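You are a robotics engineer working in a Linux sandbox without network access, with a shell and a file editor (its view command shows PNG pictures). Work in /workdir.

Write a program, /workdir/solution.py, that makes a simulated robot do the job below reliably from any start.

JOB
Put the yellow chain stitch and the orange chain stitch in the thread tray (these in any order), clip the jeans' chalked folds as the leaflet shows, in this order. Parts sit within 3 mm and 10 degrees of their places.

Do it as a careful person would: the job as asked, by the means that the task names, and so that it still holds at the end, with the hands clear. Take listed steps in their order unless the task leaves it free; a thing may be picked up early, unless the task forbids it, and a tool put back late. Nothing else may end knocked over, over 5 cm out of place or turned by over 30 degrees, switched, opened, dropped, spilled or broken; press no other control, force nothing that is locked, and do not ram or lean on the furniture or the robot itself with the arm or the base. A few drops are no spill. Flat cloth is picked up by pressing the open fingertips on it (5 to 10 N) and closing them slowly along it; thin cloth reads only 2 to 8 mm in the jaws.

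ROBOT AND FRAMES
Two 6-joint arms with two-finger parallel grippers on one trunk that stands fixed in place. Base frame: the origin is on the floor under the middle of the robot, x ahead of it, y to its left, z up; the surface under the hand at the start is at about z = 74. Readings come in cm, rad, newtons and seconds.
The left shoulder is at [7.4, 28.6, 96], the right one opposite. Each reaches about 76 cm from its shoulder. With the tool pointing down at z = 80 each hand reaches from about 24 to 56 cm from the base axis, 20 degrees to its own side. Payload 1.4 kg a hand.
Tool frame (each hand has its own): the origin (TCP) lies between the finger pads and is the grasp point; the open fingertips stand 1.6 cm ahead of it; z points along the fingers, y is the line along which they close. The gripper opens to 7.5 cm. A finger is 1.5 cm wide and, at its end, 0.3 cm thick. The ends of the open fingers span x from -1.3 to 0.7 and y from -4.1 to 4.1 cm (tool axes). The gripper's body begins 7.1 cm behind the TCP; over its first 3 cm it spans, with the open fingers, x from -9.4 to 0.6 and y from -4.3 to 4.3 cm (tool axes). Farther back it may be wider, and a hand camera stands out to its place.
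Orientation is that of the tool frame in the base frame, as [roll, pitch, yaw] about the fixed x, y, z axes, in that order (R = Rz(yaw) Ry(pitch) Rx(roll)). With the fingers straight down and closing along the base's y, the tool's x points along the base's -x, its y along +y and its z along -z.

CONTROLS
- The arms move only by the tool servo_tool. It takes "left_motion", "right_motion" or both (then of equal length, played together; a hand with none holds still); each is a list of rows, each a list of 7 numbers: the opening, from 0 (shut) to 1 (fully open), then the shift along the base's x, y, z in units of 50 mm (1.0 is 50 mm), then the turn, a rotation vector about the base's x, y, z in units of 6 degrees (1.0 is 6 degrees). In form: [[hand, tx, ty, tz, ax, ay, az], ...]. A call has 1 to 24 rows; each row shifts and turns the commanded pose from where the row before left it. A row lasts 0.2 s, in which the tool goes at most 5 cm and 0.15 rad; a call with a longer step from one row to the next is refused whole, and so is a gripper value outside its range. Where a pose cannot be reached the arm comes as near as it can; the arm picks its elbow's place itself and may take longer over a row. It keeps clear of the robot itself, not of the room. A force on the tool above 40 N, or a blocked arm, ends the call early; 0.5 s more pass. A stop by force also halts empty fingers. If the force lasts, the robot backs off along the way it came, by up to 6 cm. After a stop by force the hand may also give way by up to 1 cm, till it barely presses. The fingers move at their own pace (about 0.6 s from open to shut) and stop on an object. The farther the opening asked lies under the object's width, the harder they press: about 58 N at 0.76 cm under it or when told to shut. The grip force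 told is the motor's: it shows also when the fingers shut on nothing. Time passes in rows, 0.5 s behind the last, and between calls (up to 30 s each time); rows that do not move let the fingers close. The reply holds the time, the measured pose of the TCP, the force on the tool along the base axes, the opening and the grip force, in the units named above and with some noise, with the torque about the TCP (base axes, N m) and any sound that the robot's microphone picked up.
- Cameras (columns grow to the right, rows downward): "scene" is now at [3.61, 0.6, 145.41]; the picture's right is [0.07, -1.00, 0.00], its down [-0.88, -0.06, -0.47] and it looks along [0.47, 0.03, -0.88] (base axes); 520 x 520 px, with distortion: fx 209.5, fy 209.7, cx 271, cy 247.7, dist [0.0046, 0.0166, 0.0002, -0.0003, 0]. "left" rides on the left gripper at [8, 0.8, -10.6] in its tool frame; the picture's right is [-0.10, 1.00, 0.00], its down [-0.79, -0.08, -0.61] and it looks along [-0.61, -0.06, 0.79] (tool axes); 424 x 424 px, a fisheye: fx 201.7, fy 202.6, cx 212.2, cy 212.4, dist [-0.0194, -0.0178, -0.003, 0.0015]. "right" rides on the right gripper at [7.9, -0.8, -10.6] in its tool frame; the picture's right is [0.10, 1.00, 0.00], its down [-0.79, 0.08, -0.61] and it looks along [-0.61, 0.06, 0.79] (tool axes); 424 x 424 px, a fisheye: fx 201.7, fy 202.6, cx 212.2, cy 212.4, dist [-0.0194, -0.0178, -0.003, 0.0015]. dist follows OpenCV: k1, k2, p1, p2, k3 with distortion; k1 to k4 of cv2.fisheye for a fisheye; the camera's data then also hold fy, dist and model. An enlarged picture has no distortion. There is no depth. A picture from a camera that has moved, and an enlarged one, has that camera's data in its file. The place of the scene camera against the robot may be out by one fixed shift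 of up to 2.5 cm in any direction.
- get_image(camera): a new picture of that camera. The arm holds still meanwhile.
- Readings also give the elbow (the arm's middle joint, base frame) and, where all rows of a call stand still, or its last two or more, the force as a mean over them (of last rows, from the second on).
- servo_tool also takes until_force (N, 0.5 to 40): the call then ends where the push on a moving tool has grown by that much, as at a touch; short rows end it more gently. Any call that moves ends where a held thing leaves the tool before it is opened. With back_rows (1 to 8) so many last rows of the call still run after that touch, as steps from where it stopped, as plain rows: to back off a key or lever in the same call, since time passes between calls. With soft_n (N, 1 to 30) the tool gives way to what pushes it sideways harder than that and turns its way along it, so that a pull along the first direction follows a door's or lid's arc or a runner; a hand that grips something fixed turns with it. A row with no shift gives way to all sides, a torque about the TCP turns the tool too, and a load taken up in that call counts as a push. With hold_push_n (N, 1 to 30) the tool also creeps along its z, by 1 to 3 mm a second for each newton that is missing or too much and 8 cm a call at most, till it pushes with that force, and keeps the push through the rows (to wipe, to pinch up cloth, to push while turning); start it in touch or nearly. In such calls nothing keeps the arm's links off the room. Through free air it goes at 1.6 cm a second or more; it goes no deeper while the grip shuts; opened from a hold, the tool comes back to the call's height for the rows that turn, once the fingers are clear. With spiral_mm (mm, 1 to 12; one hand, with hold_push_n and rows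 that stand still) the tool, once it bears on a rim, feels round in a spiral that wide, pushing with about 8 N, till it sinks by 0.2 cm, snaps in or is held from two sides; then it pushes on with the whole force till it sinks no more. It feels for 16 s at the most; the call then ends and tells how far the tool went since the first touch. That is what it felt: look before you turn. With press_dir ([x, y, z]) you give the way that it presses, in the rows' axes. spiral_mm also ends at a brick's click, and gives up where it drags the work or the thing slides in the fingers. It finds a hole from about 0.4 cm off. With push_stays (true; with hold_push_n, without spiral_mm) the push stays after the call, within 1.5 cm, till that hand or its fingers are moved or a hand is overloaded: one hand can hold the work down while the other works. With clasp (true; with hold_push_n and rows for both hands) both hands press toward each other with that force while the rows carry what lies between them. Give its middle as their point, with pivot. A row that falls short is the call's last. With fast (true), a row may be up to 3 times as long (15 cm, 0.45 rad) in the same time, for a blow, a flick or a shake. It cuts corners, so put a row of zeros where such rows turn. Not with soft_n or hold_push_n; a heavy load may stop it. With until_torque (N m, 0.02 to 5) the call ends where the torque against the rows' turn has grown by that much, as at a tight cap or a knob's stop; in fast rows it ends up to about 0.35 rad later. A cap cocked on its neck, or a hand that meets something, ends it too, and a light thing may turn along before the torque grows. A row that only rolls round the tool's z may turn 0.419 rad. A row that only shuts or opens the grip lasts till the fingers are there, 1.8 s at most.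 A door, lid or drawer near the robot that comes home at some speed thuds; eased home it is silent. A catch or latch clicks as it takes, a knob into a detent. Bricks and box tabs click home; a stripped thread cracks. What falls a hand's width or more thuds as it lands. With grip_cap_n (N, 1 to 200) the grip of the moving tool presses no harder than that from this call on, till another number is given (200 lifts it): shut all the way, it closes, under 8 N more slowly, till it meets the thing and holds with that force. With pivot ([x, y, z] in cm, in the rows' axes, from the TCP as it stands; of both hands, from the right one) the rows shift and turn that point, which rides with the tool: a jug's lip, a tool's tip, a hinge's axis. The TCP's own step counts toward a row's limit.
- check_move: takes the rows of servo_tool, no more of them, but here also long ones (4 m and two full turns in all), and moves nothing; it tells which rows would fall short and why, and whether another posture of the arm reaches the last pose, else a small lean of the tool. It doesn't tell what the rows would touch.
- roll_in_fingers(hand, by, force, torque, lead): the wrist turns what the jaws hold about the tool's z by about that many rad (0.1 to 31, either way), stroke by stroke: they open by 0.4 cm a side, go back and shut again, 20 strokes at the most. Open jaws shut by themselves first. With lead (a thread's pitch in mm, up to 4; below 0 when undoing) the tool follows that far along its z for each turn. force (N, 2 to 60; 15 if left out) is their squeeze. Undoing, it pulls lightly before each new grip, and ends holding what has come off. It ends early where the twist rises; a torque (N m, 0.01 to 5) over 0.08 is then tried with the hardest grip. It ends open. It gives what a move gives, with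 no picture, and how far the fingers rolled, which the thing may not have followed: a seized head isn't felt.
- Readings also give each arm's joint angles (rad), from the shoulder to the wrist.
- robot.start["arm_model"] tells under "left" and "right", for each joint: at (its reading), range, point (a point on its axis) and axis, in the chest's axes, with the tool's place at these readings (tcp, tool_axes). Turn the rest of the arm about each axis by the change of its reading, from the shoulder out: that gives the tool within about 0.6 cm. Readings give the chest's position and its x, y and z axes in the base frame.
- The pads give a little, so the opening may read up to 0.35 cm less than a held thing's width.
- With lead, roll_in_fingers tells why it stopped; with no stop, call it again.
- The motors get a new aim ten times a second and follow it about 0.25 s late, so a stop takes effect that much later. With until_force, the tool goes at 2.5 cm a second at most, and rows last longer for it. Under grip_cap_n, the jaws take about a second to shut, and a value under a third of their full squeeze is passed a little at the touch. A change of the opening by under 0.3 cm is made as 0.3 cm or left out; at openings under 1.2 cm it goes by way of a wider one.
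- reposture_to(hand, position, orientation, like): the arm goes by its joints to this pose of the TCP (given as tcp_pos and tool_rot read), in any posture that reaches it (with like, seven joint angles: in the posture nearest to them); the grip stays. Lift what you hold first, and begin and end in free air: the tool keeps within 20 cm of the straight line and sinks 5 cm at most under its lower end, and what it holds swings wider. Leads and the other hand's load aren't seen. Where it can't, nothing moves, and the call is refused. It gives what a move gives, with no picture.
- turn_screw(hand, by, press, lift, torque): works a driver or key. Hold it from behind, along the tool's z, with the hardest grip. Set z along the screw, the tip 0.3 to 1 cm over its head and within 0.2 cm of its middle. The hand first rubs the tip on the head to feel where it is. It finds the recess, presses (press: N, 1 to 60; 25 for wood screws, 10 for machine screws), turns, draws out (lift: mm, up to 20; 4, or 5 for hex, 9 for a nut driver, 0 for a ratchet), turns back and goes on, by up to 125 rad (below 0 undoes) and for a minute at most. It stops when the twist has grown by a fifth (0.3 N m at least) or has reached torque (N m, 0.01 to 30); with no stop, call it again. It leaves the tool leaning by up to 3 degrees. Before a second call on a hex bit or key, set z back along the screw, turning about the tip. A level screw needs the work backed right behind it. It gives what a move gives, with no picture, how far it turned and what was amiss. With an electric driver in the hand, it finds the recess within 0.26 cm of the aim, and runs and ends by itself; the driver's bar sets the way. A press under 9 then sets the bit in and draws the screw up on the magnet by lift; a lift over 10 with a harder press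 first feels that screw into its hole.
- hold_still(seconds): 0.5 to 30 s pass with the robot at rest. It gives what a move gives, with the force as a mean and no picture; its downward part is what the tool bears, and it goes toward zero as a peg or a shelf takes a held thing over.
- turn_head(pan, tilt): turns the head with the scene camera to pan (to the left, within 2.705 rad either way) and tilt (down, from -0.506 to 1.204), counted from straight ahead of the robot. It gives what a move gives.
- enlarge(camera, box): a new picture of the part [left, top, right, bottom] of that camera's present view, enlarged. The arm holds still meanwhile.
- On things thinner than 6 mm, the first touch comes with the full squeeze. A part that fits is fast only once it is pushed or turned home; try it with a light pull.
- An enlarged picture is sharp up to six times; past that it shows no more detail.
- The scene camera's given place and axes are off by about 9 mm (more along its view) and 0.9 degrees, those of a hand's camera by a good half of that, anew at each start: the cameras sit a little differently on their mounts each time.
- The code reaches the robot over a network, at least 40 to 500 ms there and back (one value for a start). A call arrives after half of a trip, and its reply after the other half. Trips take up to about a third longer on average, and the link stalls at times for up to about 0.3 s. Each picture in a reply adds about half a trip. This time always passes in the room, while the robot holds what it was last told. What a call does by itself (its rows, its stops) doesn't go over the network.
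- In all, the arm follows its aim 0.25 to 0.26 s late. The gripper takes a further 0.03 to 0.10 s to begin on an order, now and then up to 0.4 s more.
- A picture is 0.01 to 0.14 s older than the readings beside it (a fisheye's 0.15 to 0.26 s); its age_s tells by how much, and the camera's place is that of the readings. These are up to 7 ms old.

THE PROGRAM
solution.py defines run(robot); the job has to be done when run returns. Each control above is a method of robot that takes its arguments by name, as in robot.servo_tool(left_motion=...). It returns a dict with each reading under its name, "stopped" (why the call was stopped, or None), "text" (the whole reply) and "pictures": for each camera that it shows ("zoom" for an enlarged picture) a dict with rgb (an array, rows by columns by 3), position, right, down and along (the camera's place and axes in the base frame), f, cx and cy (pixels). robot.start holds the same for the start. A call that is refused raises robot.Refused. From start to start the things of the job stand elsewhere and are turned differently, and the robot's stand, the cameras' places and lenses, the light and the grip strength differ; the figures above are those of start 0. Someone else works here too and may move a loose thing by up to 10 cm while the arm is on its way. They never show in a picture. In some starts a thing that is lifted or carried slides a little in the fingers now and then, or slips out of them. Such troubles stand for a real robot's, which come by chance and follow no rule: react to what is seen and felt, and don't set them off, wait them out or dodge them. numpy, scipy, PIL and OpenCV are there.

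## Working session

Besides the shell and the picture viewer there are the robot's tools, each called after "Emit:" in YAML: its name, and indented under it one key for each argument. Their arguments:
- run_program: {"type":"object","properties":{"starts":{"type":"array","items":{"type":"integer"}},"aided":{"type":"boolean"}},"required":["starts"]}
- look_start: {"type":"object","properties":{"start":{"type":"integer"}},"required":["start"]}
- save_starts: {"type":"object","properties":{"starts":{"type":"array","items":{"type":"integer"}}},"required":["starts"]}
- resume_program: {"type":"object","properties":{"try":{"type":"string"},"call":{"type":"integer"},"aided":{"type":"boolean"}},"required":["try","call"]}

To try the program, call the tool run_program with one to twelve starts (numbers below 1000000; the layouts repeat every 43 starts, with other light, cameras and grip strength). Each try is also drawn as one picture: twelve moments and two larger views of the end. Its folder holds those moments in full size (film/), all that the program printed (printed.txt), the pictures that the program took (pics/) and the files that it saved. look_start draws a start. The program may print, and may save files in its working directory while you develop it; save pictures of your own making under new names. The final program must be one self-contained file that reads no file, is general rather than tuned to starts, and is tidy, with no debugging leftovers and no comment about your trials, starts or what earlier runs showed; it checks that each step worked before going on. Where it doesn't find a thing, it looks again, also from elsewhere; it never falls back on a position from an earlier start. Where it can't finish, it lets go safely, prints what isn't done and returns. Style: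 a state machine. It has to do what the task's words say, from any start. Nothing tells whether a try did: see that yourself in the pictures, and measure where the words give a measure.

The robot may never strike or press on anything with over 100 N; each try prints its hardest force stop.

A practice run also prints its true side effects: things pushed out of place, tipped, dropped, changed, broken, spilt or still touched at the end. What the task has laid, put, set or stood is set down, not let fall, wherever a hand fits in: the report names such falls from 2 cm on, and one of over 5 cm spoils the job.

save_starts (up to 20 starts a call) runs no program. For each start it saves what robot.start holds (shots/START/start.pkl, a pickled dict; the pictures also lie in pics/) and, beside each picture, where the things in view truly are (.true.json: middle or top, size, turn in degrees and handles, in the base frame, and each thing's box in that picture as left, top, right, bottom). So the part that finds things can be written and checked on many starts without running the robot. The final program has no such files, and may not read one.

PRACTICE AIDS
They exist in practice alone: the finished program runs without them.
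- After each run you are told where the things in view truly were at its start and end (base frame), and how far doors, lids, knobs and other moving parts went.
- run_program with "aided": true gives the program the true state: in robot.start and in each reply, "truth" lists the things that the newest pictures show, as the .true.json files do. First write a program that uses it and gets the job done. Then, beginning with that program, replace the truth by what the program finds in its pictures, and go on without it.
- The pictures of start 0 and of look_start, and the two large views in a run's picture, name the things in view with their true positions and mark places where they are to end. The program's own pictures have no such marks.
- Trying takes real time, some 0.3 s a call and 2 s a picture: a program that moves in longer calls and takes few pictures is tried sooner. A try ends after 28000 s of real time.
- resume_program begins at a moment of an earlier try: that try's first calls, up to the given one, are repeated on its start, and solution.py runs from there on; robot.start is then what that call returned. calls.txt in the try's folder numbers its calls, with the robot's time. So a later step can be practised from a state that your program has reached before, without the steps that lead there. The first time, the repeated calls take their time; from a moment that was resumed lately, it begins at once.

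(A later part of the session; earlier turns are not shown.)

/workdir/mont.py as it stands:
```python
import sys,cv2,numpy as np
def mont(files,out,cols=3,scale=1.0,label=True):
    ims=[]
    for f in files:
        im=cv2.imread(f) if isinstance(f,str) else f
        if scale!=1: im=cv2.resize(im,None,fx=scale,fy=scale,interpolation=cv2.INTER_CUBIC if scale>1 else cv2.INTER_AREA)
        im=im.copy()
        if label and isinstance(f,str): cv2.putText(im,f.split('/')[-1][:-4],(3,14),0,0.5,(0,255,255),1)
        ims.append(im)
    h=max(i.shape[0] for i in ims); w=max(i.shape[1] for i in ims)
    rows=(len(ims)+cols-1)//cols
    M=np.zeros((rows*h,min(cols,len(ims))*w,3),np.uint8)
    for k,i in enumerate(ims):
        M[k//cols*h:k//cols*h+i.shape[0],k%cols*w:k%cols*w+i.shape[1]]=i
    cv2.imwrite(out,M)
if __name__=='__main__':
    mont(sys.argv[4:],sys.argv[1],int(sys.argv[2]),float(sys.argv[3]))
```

View /workdir/m1.png

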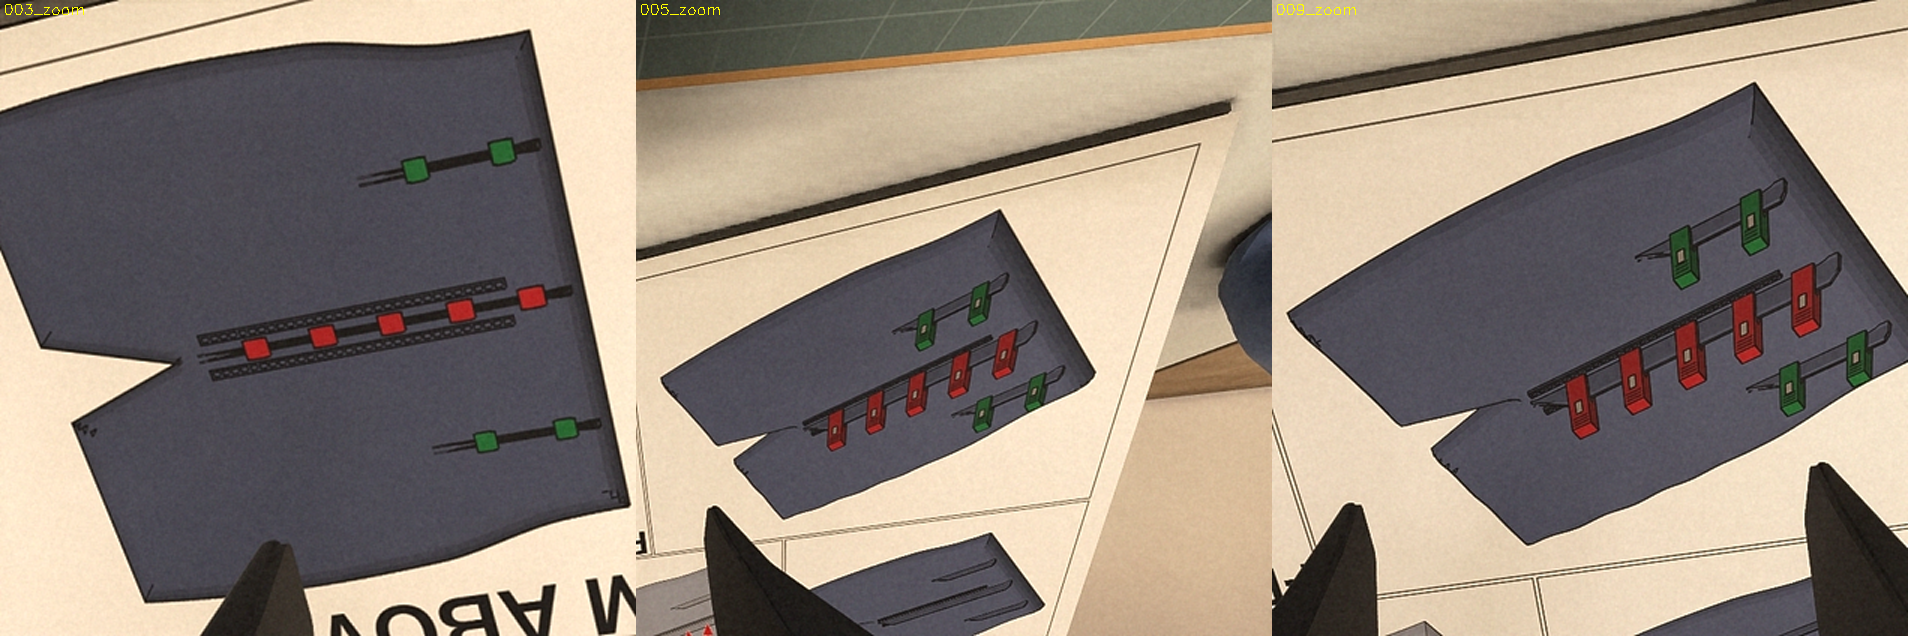

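```bash
cd /workdir; ls; ls runs; cat lib0.py; cat lib1.py; cat off.py; cat kin.py
```

```text
am.py
ba0.pkl
ba0.py
body.py
cal0.py
fit0.py
kin.py
lib0.py
lib1.py
m1.png
m2.png
m_l.png
m_r.png
m_scene.png
mont.py
off.py
pics
resid.py
runs
runs_004_start0.pkl
runs_004_start0_b.pkl
runs_004_start3.pkl
runs_004_start3_b.pkl
shots
solution.py
start0
th0.pkl
th0.txt
th3.pkl
002_start0
003_start0
004_start0
004_start3
005_start0
006_start0
007_start0
008_start0
009_start0
010_start0
import numpy as np, cv2, pickle, time
from scipy.spatial.transform import Rotation as Rot
np.set_printoptions(precision=2, suppress=True, linewidth=200)
def tool(az, tilt=0):
    return Rot.from_euler('z', az, degrees=True).as_matrix() @ Rot.from_euler('y', -tilt, degrees=True).as_matrix() @ np.diag([-1., 1, -1])
class Bot:
    def __init__(s, robot):
        s.r = robot; s.last = robot.start; s.log = []
        s.cmd = {h: s.pose(h) for h in ('left', 'right')}
        s.grip = {h: s.last[h + '_grip_width'] / 7.5 for h in s.cmd}
        s.n = 0
    def pose(s, h):
        return np.array(s.last[h + '_tcp_pos']), Rot.from_euler('xyz', s.last[h + '_tool_rot']).as_matrix()
    def call(s, name, **k):
        r = getattr(s.r, name)(**k); s.n += 1
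        if 'left_tcp_pos' in r: s.last = r
        s.log.append((s.n, name, k, {a: b for a, b in r.items() if a != 'pictures'}, {a: b for a, b in s.last.items() if a not in ('pictures', 'truth', 'text', 'arm_model')}))
        pickle.dump(s.log, open('log.pkl', 'wb'))
        return r
    def go(s, h, p=None, R=None, g=None, step=4., still=0, rel=False, **k):
        p0, R0 = s.cmd[h]
        p = p0 if p is None else np.array(p, float) + (p0 if rel else 0); R = R0 if R is None else R
        if g is not None: s.grip[h] = g
        w = Rot.from_matrix(R @ R0.T).as_rotvec()
        n = int(max(1, np.ceil(np.linalg.norm(p - p0) / step), np.ceil(np.linalg.norm(w) / .14)))
        rows = [[s.grip[h], *((p - p0) / n / 5), *(np.degrees(w) / n / 6)]] * n + [[s.grip[h], 0, 0, 0, 0, 0, 0]] * still
        for i in range(0, len(rows), 24):
            r = s.call('servo_tool', **{h + '_motion': [list(map(float, x)) for x in rows[i:i + 24]]}, **k)
        s.cmd[h] = (p, R)
        s.show(h, r)
        return r
    def show(s, h, r):
        pm, Rm = s.pose(h); p, R = s.cmd[h]
        extra = [l for l in r['text'].split('\n') if not l.startswith(('left_', 'right_', 'chest', 'head', 'time_s', 'left joints', 'right joints'))]
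        print(s.n, 't%.1f' % r['time_s'], h, 'at', pm, 'err', pm - p, np.degrees(Rot.from_matrix(Rm @ R.T).as_rotvec()), 'F', r[h + '_ft_force'], 'w', r[h + '_grip_width'], r[h + '_grasp_force'], r['stopped'], extra)
    def pic(s, c): return s.call('get_image', camera=c)['pictures'][c]
    def zoom(s, c, u, v, half): return s.call('enlarge', camera=c, box=[int(u - half), int(v - half), int(u + half), int(v + half)])['pictures']['zoom']
def project(p, X):
    R = np.array([p['right'], p['down'], p['along']]).T
    c = (np.array(X) - p['position']) @ R
    if p.get('model') == 'fisheye':
        r = np.hypot(c[0], c[1]); th = np.arctan2(r, c[2]); k = p['dist']; t2 = th * th
        c = c * th * (1 + t2 * (k[0] + t2 * (k[1] + t2 * (k[2] + t2 * k[3])))) / r
    else: c = c / c[2]
    return p['f'] * c[0] + p['cx'], p['f'] * c[1] + p['cy']
def zoomat(b, cam, X, half):
    p = b.pic(cam); u, v = project(p, X); n = p['rgb'].shape[0]
    return b.zoom(cam, np.clip(u, half, n - half), np.clip(v, half, n - half), half)
class Chain:
    def __init__(s, m, chest=(0,0,96)):
        keep=[i for i,a in enumerate(m['axis']) if np.linalg.norm(a)>.5]
        s.keep=keep
        s.q0=np.array(m['at'])[keep]; s.lim=np.array(m['range'])[keep]
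        s.pt=np.array(m['point'])[keep]+chest; s.ax=np.array(m['axis'])[keep]
        s.ax/=np.linalg.norm(s.ax,axis=1)[:,None]
        s.p0=np.array(m['tcp'])+chest; s.R0=np.array(m['tool_axes']).T
    def fk(s,q):
        R=np.eye(3); t=np.zeros(3); A=[];P=[]
        for a,p,d in zip(s.ax,s.pt,q-s.q0):
            A.append(R@a);P.append(R@p+t)
            r=Rot.from_rotvec(a*d).as_matrix()
            t=t+R@(p-r@p); R=R@r
        return R@s.p0+t,R@s.R0,np.array(A),np.array(P)
    def ik(s,p,R,q=None,n=60):
        q=s.q0.copy() if q is None else q.copy()
        for i in range(n):
            pp,RR,A,P=s.fk(q)
            e=np.r_[p-pp,20*Rot.from_matrix(R@RR.T).as_rotvec()]
            if np.linalg.norm(e)<.01: break
            J=np.vstack([np.cross(A,pp-P).T,20*A.T])
            dq=np.linalg.solve(J.T@J+1.0*np.eye(6),J.T@e)
            dq*=min(1,.4/np.abs(dq).max())
            q=np.clip(q+dq,s.lim[:,0],s.lim[:,1])
        return q,np.linalg.norm(e)
def feats(ch,q):
    p,R,A,P=ch.fk(q)
    # gravity torque with rough masses
    ms=[(1,(P[1]+P[2])/2,1.0),(2,(P[2]+P[3])/2,0.9),(3,P[4],.45),(4,P[5],.4),(5,p-11*R[:,2]-3.5*R[:,0],.75)]
    tau=np.array([sum(np.cross(c-P[j],[0,0,-9.81*m])@A[j]/100 for k,c,m in ms if k>=j) for j in range(6)])
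    return p,R,A,P,tau
def predict(th,F,R0,t0):
    p,Rt,A,P,tau=F
    dq=th[:6]+th[12:18]*tau
    R=np.eye(3);t=np.zeros(3)
    for a,c,d in zip(A,P,dq):
        r=Rot.from_rotvec(a*d).as_matrix();t=t+R@(c-r@c);R=R@r
    Rb=Rot.from_rotvec(th[21:24]).as_matrix();t=Rb@(t-P[0])+P[0]+th[18:21];R=Rb@R
    return R@R0@Rot.from_rotvec(th[9:12]).as_matrix(),R@(t0+Rt@th[6:9])+t
TH={'left': [0.01223, -0.00076, 0.02362, 0.00123, 0.04287, -0.01844, -0.03184, -0.52033, -0.04531, 0.0019, 0.00027, 0.00421, -0.0, 0.00093, -0.00856, 0.00728, -0.00232, -1e-05, -0.43198, 0.23353, 0.06086, 0.00071, -0.00306, -4e-05], 'right': [-0.02856, 0.03226, 0.01239, 0.05225, -0.02884, 0.0051, 0.09765, 0.21894, 0.42512, -0.00436, -0.00698, -0.00665, 0.0, -0.00151, -0.00645, 0.00438, -0.00072, 0.00016, 0.67646, -0.47828, 0.16709, -0.0002, 0.00063, -0.0001]}

B0=np.array([40.5,6,0])
class True0:
    def __init__(s,b):
        s.b=b; s.ch={h:Chain(b.r.start['arm_model'][h]) for h in TH}
    def at(s,h,q=None):
        ch=s.ch[h];F=feats(ch,np.array(s.b.last[h+'_joint angles'])[ch.keep] if q is None else q);th=np.array(TH[h]);th[6:12]=0
        p,R=s.b.pose(h) if q is None else F[:2]
        R,p=predict(th,F,R,p);return p-B0,R
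    def go(s,h,p,R,fix=0,**k):
        ch=s.ch[h];pr,Rr=np.array(p)+B0,R;q=np.array(s.b.last[h+'_joint angles'])[ch.keep]
        for i in range(4):
            q,e=ch.ik(pr,Rr,q);pt,Rt=s.at(h,q);pr=pr+p-pt;Rr=R@Rt.T@Rr
        s.b.cmd[h]=s.b.pose(h) if k.pop('reset',0) else s.b.cmd[h]
        r=s.b.go(h,pr,Rr,**k)
        for i in range(fix):
            pm,Rm=s.b.pose(h);pc,Rc=s.b.cmd[h]
            if np.linalg.norm(pm-pr)<.05:break
            r=s.b.go(h,pc+pr-pm,Rr@Rm.T@Rc,still=1)
        return r
def tr(r,key):
    for t in r.get('truth',[]):
        if key in t['name']: print('   ',{k:(np.round(np.array(v)-B0,1).tolist() if k in('centre','corners') else v) for k,v in t.items() if k not in('box','size')})
import numpy as np, cv2, json, pickle, glob, os
from scipy.spatial.transform import Rotation as Rot
np.set_printoptions(precision=2, suppress=True, linewidth=200)
def loadpic(path):
    d=json.load(open(path[:-4]+'.json'))
    for k in ('position','right','down','along','dist'):
        if k in d: d[k]=np.array(d[k],float)
    d['rgb']=cv2.imread(path)[:,:,::-1].copy()
    return d
def loadrun(run):
    """list of (n, name, args, reply, last readings, picture or None)"""
    log=pickle.load(open(f'{run}/log.pkl','rb'))
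    files=sorted(f for f in glob.glob(f'{run}/pics/*.png') if not os.path.basename(f).startswith('000'))
    out=[];k=0
    for e in log:
        pic=None
        if e[1] in('get_image','enlarge'):
            pic=files[k];k+=1
        out.append((*e,pic))
    return out
def campose(p):
    R=np.array([p['right'],p['down'],p['along']]).T
    u,_,vt=np.linalg.svd(R)
    return u@vt,np.array(p['position'])
def proj(p,X,R=None,t=None):
    if R is None: R,t=campose(p)
    c=(X-t)@R
    fx=p['f'];fy=p.get('fy',fx)
    if p.get('model')=='fisheye':
        r=np.hypot(c[...,0],c[...,1])+1e-9; th=np.arctan2(r,c[...,2]); k=p['dist']; t2=th*th
        s=th*(1+t2*(k[0]+t2*(k[1]+t2*(k[2]+t2*k[3]))))/r
        s=np.where(th<1.3,s,1e3)
        x,y=c[...,0]*s,c[...,1]*s
    else:
        z=np.maximum(c[...,2],1e-3);x,y=c[...,0]/z,c[...,1]/z
        if p.get('model')=='radial':
            k=p['dist'];r2=x*x+y*y;g=1+r2*(k[0]+r2*(k[1]+r2*k[4]))
            x,y=x*g+2*k[2]*x*y+k[3]*(r2+2*x*x),y*g+k[2]*(r2+2*y*y)+2*k[3]*x*y
    return np.stack([fx*x+p['cx'],fy*y+p['cy']],-1)
def ortho(p,x0,x1,y0,y1,z,res,R=None,t=None):
    xs=np.arange(x1,x0,-res);ys=np.arange(y1,y0,-res)
    X=np.stack([*np.meshgrid(xs,ys,indexing='ij'),np.full((len(xs),len(ys)),z)],-1)
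    uv=proj(p,X,R,t).astype(np.float32)
    return cv2.remap(p['rgb'],uv[...,0],uv[...,1],cv2.INTER_CUBIC),xs,ys
import numpy as np, pickle
from scipy.spatial.transform import Rotation as Rot
class Chain:
    def __init__(s, m, chest=(0,0,96)):
        keep=[i for i,a in enumerate(m['axis']) if np.linalg.norm(a)>.5]
        s.keep=keep
        s.q0=np.array(m['at'])[keep]; s.lim=np.array(m['range'])[keep]
        s.pt=np.array(m['point'])[keep]+chest; s.ax=np.array(m['axis'])[keep]
        s.ax/=np.linalg.norm(s.ax,axis=1)[:,None]
        s.p0=np.array(m['tcp'])+chest; s.R0=np.array(m['tool_axes']).T
    def fk(s,q):
        R=np.eye(3); t=np.zeros(3); A=[];P=[]
        for a,p,d in zip(s.ax,s.pt,q-s.q0):
            A.append(R@a);P.append(R@p+t)
            r=Rot.from_rotvec(a*d).as_matrix()
            t=t+R@(p-r@p); R=R@r
        return R@s.p0+t,R@s.R0,np.array(A),np.array(P)
    def ik(s,p,R,q=None,n=60):
        q=s.q0.copy() if q is None else q.copy()
        for i in range(n):
            pp,RR,A,P=s.fk(q)
            e=np.r_[p-pp,20*Rot.from_matrix(R@RR.T).as_rotvec()]
            if np.linalg.norm(e)<.01: break
            J=np.vstack([np.cross(A,pp-P).T,20*A.T])
            dq=np.linalg.solve(J.T@J+1.0*np.eye(6),J.T@e)
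            dq*=min(1,.4/np.abs(dq).max())
            q=np.clip(q+dq,s.lim[:,0],s.lim[:,1])
        return q,np.linalg.norm(e)
def tool(az,tilt=0):
    # az: heading of tool -x ; tilt>0 : fingers lean towards heading
    D=np.diag([-1.,1,-1])
    return Rot.from_euler('z',az,degrees=True).as_matrix()@Rot.from_euler('y',-tilt,degrees=True).as_matrix()@D
if __name__=='__main__':
    d=pickle.load(open('shots/0/start.pkl','rb'))
    c=Chain(d['arm_model']['right'])
    print(c.pt, c.p0)
    for z in (75,80,86,95):
      for tilt in (-45,-30,0,15,30,45,60,90):
        out=[]
        for az in (0,45,90,115):
            ok=[r for r in range(10,80) if c.ik(np.array([6+r,-30,z]),tool(az,tilt))[1]<.05]
            out.append((ok[0],ok[-1]) if ok else None)
        print(z,tilt,out)
```

```bash
cd /workdir; cat fit0.py; cat cal0.py; cat am.py; cat body.py; ls runs/010_start0 runs/010_start0/pics
```

```text
from off import *
from scipy.ndimage import map_coordinates, gaussian_filter1d
ZB=74.9
def seg(a,b,step):
    a,b=np.array(a,float),np.array(b,float);n=max(2,int(np.linalg.norm(b-a)/step))
    X=a+(b-a)*((np.arange(n)+.5)/n)[:,None];return X,np.tile((b-a)/np.linalg.norm(b-a),(n,1))
def cat(l): return np.vstack([a for a,b in l]),np.vstack([b for a,b in l])
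HX,HY=17.,37.6
RIM=cat([seg([HX,-HY,ZB],[HX,HY,ZB],.5),seg([HX,HY,ZB],[-HX,HY,ZB],.5),seg([-HX,HY,ZB],[-HX,-HY,ZB],.5),seg([-HX,-HY,ZB],[HX,-HY,ZB],.5)])
G=cat([seg([x,-36,ZB],[x,36,ZB],.5) for x in np.arange(-8,9)*2.005]+[seg([-16,y,ZB],[16,y,ZB],.5) for y in np.arange(-18,19)*2.034])
def profiles(p,img,X,D,R,t,half,along=2):
    uv=proj(p,X,R,t);d=proj(p,X+.05*D,R,t)-uv;d/=np.linalg.norm(d,axis=1)[:,None]+1e-9
    n=np.stack([-d[:,1],d[:,0]],1)
    h,w=img.shape[:2];ok=(uv>3).all(1)&(uv<w-4).all(1)&(((X-t)@R)[:,2]>1)
    if p.get('model')=='fisheye': ok&=np.hypot(uv[:,0]-212,uv[:,1]-212)<206
    s=np.arange(-half,half+.01,.5)
    P=0
    for a in np.arange(-along,along+1):
        q=(uv[ok,None]+a*d[ok,None]+s[None,:,None]*n[ok,None]).astype(np.float32)
        if not len(q): return ok,uv[ok],n[ok],s,np.zeros((0,len(s))+img.shape[2:])
        P=P+cv2.remap(img,q[...,0],q[...,1],cv2.INTER_LINEAR,borderMode=cv2.BORDER_REPLICATE)
    return ok,uv[ok],n[ok],s,P/(2*along+1)
def peak(s,r):
    k=np.clip(r.argmax(1),1,r.shape[1]-2);i=np.arange(len(r));a,b,c=r[i,k-1],r[i,k],r[i,k+1]
    return s[k]+.5*np.clip(.5*(a-c)/(a-2*b+c-1e-9),-1,1),b
def rim_obs(p,R,t,half):
    L=np.log(p['rgb'].astype(np.float32)+12)
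    ok,uv,n,s,P=profiles(p,L,*RIM,R,t,half,1)
    c=P[...,0]-.5*P[...,1]-.5*P[...,2]+.3*P.mean(-1)
    X=RIM[0][ok]; out=X.copy();out[:,:2]*=1.001
    sg=np.sign(((proj(p,out,R,t)-uv)*n).sum(1))
    r=gaussian_filter1d(c,1.6,axis=1,order=1)*2*sg[:,None]
    o,b=peak(s,r);i=np.arange(len(o));k=np.clip(np.round((o-sg*3+half)*2).astype(int),0,len(s)-1)
    ins=P[i,k];g=(b>.05)&(ins[:,1]-.5*ins[:,0]-.5*ins[:,2]>.03)
    return X[g],uv[g]+o[g,None]*n[g],n[g],np.ones(g.sum())
def grid_obs(p,R,t,half):
    L=np.log(p['rgb'].astype(np.float32)+12)
    ok,uv,n,s,P=profiles(p,L,*G,R,t,half+5,2)
    gr=(P[...,1]-.5*P[...,0]-.5*P[...,2]);Y=P.mean(-1)
    r=gaussian_filter1d(Y,1.5,axis=1)-gaussian_filter1d(Y,5,axis=1)
    o,b=peak(s[10:-10],r[:,10:-10]);g=(b>.008)&(b<.2)&(gr.min(1)>.025)&(gr.max(1)<.3)&(np.ptp(Y,axis=1)<.5)
    return G[0][ok][g],uv[g]+o[g,None]*n[g],n[g],np.clip(b[g]/.03,0,1)
def solve(obs,R,t,R0,t0,sig,sp=1.,sr=.06):
    for it in range(8):
        H=np.diag([1/sp**2]*3+[1/sr**2]*3);g=-H@np.r_[t-t0,Rot.from_matrix(R@R0.T).as_rotvec()];es=[]
        for p,(X,uv,n,w) in obs:
            if not len(X):continue
            f=lambda R,t:((proj(p,X,R,t)-uv)*n).sum(1)
            e=f(R,t);J=np.stack([(f(R,t+1e-3*v)-e)/1e-3 for v in np.eye(3)]+[(f(Rot.from_rotvec(1e-4*v).as_matrix()@R,t)-e)/1e-4 for v in np.eye(3)],1)
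            W=w/(1+(e/sig)**2)**2/sig**2;H=H+J.T@(J*W[:,None]);g=g-J.T@(W*e);es.append(e)
        d=np.linalg.solve(H,g);t=t+d[:3];R=Rot.from_rotvec(d[3:]).as_matrix()@R
    es=np.concatenate(es) if es else np.zeros(1)
    return R,t,es,np.sqrt(np.diag(np.linalg.inv(H)))
def fit(ps,R0,t0):
    R,t=R0,t0
    for half,sig in((25,12),(16,6),(8,3),(4,1.5)):
        R,t,e,sd=solve([(ps[0],rim_obs(ps[0],R,t,half))],R,t,R0,t0,sig)
    for half,sig in((6,3),(4,1.5),(2.5,.7),(2,.5)):
        obs=[(p,f(p,R,t,half)) for p in ps for f in(rim_obs,grid_obs)]
        R,t,e,sd=solve(obs,R,t,R0,t0,sig)
    return R,t,e,sd,obs
if __name__=='__main__':
  for run,B in(('runs/004_start0',[40.5,6,0]),('runs/004_start3',[45.5,1,0])):
    L=[e for e in loadrun(run) if e[-1]];out=[]
    for a,b in zip(L[:64:2],L[1:64:2]):
        ps=[loadpic(a[-1]),loadpic(b[-1])];R0,t0=campose(ps[0]);t0=t0-B
        R,t,e,sd,obs=fit(ps,R0,t0);h=a[2]['camera']
        out.append((h,a[-1],b[-1],R,t,R0,t0,a[4],(abs(e)<.5).sum(),sd))
        print(h[0],a[-1][-13:-4],t0,'dt',t-t0,'dr',np.degrees(Rot.from_matrix(R@R0.T).as_rotvec()),len(e),(abs(e)<.5).sum(),'sd mm %.2f'%(sd[:3].max()*10))
    pickle.dump(out,open(run.replace('/','_')+'.pkl','wb'))
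from fit0 import *
from kin import Chain
from scipy.optimize import least_squares
def feats(ch,q):
    p,R,A,P=ch.fk(q)
    # gravity torque with rough masses
    ms=[(1,(P[1]+P[2])/2,1.0),(2,(P[2]+P[3])/2,0.9),(3,P[4],.45),(4,P[5],.4),(5,p-11*R[:,2]-3.5*R[:,0],.75)]
    tau=np.array([sum(np.cross(c-P[j],[0,0,-9.81*m])@A[j]/100 for k,c,m in ms if k>=j) for j in range(6)])
    return p,R,A,P,tau
def predict(th,F,R0,t0):
    p,Rt,A,P,tau=F
    dq=th[:6]+th[12:18]*tau
    R=np.eye(3);t=np.zeros(3)
    for a,c,d in zip(A,P,dq):
        r=Rot.from_rotvec(a*d).as_matrix();t=t+R@(c-r@c);R=R@r
    Rb=Rot.from_rotvec(th[21:24]).as_matrix();t=Rb@(t-P[0])+P[0]+th[18:21];R=Rb@R
    return R@R0@Rot.from_rotvec(th[9:12]).as_matrix(),R@(t0+Rt@th[6:9])+t
SP=np.r_[[.05]*6,[.5]*3,[.01]*3,[.01]*6,[.2]*3,[.003]*3]
if __name__=='__main__':
  for run,B,s in(('runs/004_start0',[40.5,6,0],0),('runs/004_start3',[45.5,1,0],3)):
    D=pickle.load(open(run.replace('/','_')+'.pkl','rb'));st=pickle.load(open(f'shots/{s}/start.pkl','rb'));res=[];TH={}
    for h in('left','right'):
        ch=Chain(st['arm_model'][h]);d=[list(x) for x in D if x[0]==h]
        Q=[np.array(x[7][h+'_joint angles'])[ch.keep] for x in d]
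        F=[feats(ch,q) for q in Q]
        print('fk err',np.abs([f[0]-x[7][h+'_tcp_pos'] for f,x in zip(F,d)]).max(0))
        def resid(th):
            r=[]
            for x,f in zip(d,F):
                R,t=predict(th,f,x[5],x[6]+B);r.append(np.r_[x[4]+B-t,np.degrees(Rot.from_matrix(x[3]@R.T).as_rotvec())])
            return np.array(r)
        for it in range(3):
            def fun(z):
                r=resid(z*SP)/np.r_[[.08]*3,[.25]*3];n=np.linalg.norm(r,axis=1,keepdims=True)
                return np.r_[(r*np.sqrt(np.log1p(n**2/9)*9)/n).ravel(),z]
            th=least_squares(fun,np.zeros(24) if it==0 else th/SP).x*SP
            if it==2:break
            for x,f in zip(d,F):
                ps=[loadpic(x[1]),loadpic(x[2])];R,t=R0,t0=predict(th,f,x[5],x[6]+B);t=t0=t-B
                for half,sig in((10,5),(6,3),(4,1.5),(2.5,.7),(2,.5)):
                    obs=[(p,g(p,R,t,half)) for p in ps for g in(rim_obs,grid_obs)]
                    R,t,e,sd=solve(obs,R,t,R0,t0,sig)
                x[3],x[4],x[8]=R,t,(abs(e)<.5).sum()
        print(h,'q',np.degrees(th[:6]),'eye',th[6:9],np.degrees(th[9:12]),'k deg/Nm',np.degrees(th[12:18]),'base',th[18:21],np.degrees(th[21:]))
        for x,r,f in zip(d,resid(th),F):print(x[1][-13:-4],r,x[8],f[4])
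        res+=d;TH[h]=th
    pickle.dump(TH,open(f'th{s}.pkl','wb'));pickle.dump(res,open(run.replace('/','_')+'_b.pkl','wb'))
AM= {'left': {'at': [0.78226, 0.32132, 0.0, 1.47655, 1.34059, 1.57324, 0.78156], 'range': [[-2.58309, 3.01942], [-1.53589, 2.05949], [0.0, 0.0], [0.03491, 3.05433], [-1.53589, 1.53589], [0.03491, 3.10669], [-2.05949, 2.05949]], 'point': [[6.0, 30.0, -4.09], [7.42, 28.59, 0.0], [7.42, 28.59, 0.0], [13.33, 22.71, 25.05], [31.22, 4.93, 25.38], [34.04, 2.13, 17.99], [31.25, 4.92, 14.45]], 'axis': [[0.0, 0.0, -1.0], [0.7049, 0.7093, 0.0], [0.0, 0.0, 0.0], [0.7049, 0.7093, 0.0], [0.7049, 0.7093, 0.0], [0.7093, -0.7049, 0.0031], [-0.0039, 0.0005, 1.0]], 'slides': [False, False, False, False, False, False, False], 'tcp': [26.91, 4.91, 1.33], 'tool_axes': [[-1.0, 0.0008, -0.0039], [0.0008, 1.0, -0.0005], [0.0039, -0.0005, -1.0]]}, 'right': {'at': [0.29444, 0.25342, 0.0, 1.56748, 1.31877, 1.56469, 0.29566], 'range': [[-2.58309, 3.01942], [-1.53589, 2.05949], [0.0, 0.0], [0.03491, 3.05433], [-1.53589, 1.53589], [0.03491, 3.10669], [-2.05949, 2.05949]], 'point': [[6.0, -30.0, -4.09], [7.91, -29.42, 0.0], [7.91, -29.42, 0.0], [14.25, -27.5, 25.56], [38.38, -20.18, 25.31], [42.18, -19.03, 17.91], [38.4, -20.15, 14.38]], 'axis': [[0.0, 0.0, 1.0], [-0.2902, 0.957, 0.0], [0.0, 0.0, 0.0], [-0.2902, 0.957, 0.0], [-0.2902, 0.957, 0.0], [-0.957, -0.2902, -0.0019], [0.0, 0.0063, -1.0]], 'slides': [False, False, False, False, False, False, False], 'tcp': [34.0, -20.07, 1.28], 'tool_axes': [[-1.0, 0.0013, 0.0], [0.0013, 1.0, 0.0063], [0.0, 0.0063, -1.0]]}}
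def run(robot):
    b = Bot(robot)
    b.go('left', [58, 13, 87], tool(5, 50), g=1)
    for X, h in (([71.5, 8.5, 80], 42), ([68, 27, 80], 65)):
        zoomat(b, 'left', X, h)
    b.go('left', [57, 24, 87], tool(12, 50), g=1)
    zoomat(b, 'left', [68, 27, 80], 65)
runs/010_start0:
calls.txt
film
film.png
log.pkl
pics
printed.txt
solution.py

runs/010_start0/pics:
000_left.json
000_left.png
000_right.json
000_right.png
000_scene.json
000_scene.png
002_left.json
002_left.png
003_zoom.json
003_zoom.png
004_left.json
004_left.png
005_zoom.json
005_zoom.png
008_left.json
008_left.png
009_zoom.json
009_zoom.png
```

```bash
cd /workdir; python3 mont.py m1.png 2 2 runs/010_start0/pics/003_zoom.png runs/010_start0/pics/009_zoom.png
```

```text
(no output)
```

View /workdir/m1.png

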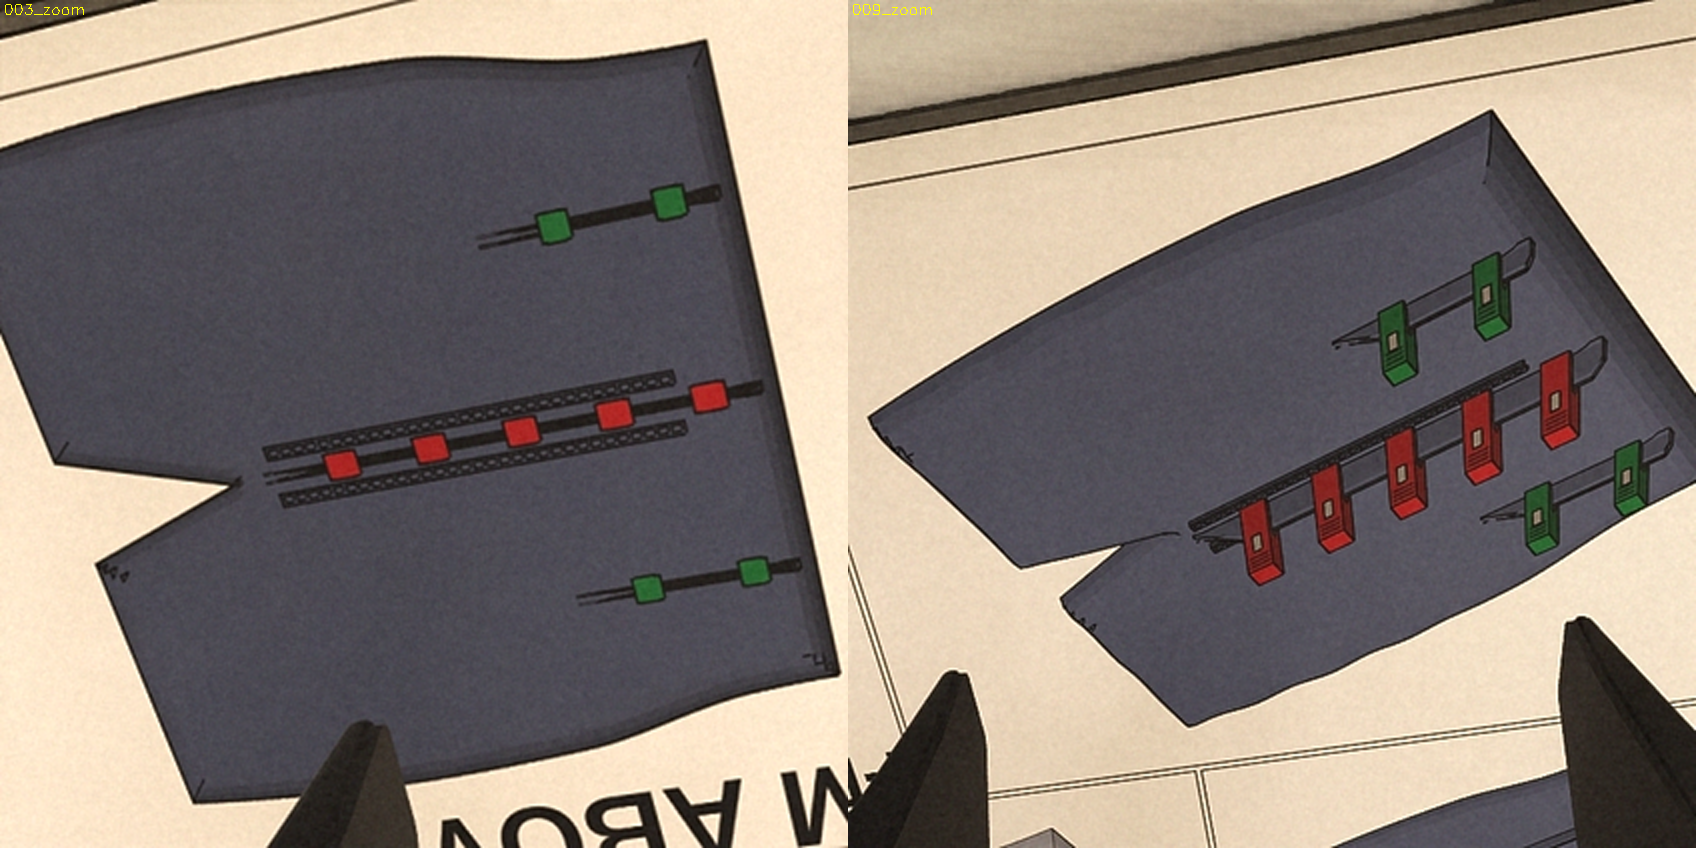

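View /workdir/start0/pics/000_scene.png

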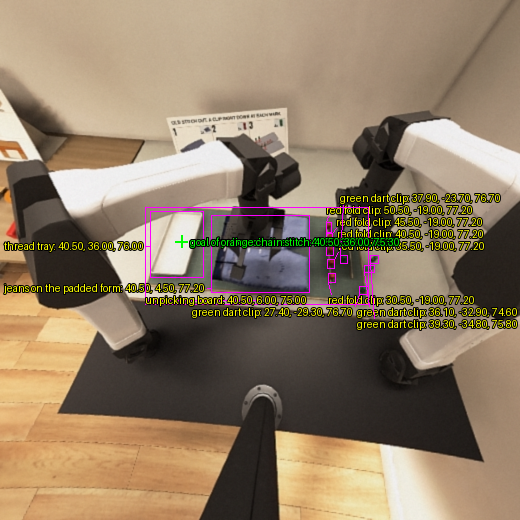

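```bash
cd /workdir; python3 - <<'E'
import cv2,numpy as np
im=cv2.imread('runs/010_start0/pics/003_zoom.png').astype(float)
b,g,r=im[...,0],im[...,1],im[...,2]
for name,m in(('red',(r-g>60)),('green',(g-r>30))):
    n,l,st,c=cv2.connectedComponentsWithStats(m.astype(np.uint8))
    for i in range(1,n):
        if st[i,4]>40: print(name,c[i].round(2),st[i,4])
big=cv2.resize(cv2.imread('runs/010_start0/pics/003_zoom.png'),None,fx=4,fy=4,interpolation=cv2.INTER_CUBIC)
big=np.clip(big.astype(float)*1.8,0,255).astype(np.uint8)
cv2.imwrite('m1.png',big[:1400,400:])
E
```

```text
red [354.36 198.01] 215
red [306.91 206.71] 205
red [260.47 215.44] 196
red [215.09 223.79] 187
red [170.85 232.07] 180
green [334.46 100.89] 192
green [276.74 112.95] 184
green [376.69 285.38] 142
green [323.66 294.12] 139
```

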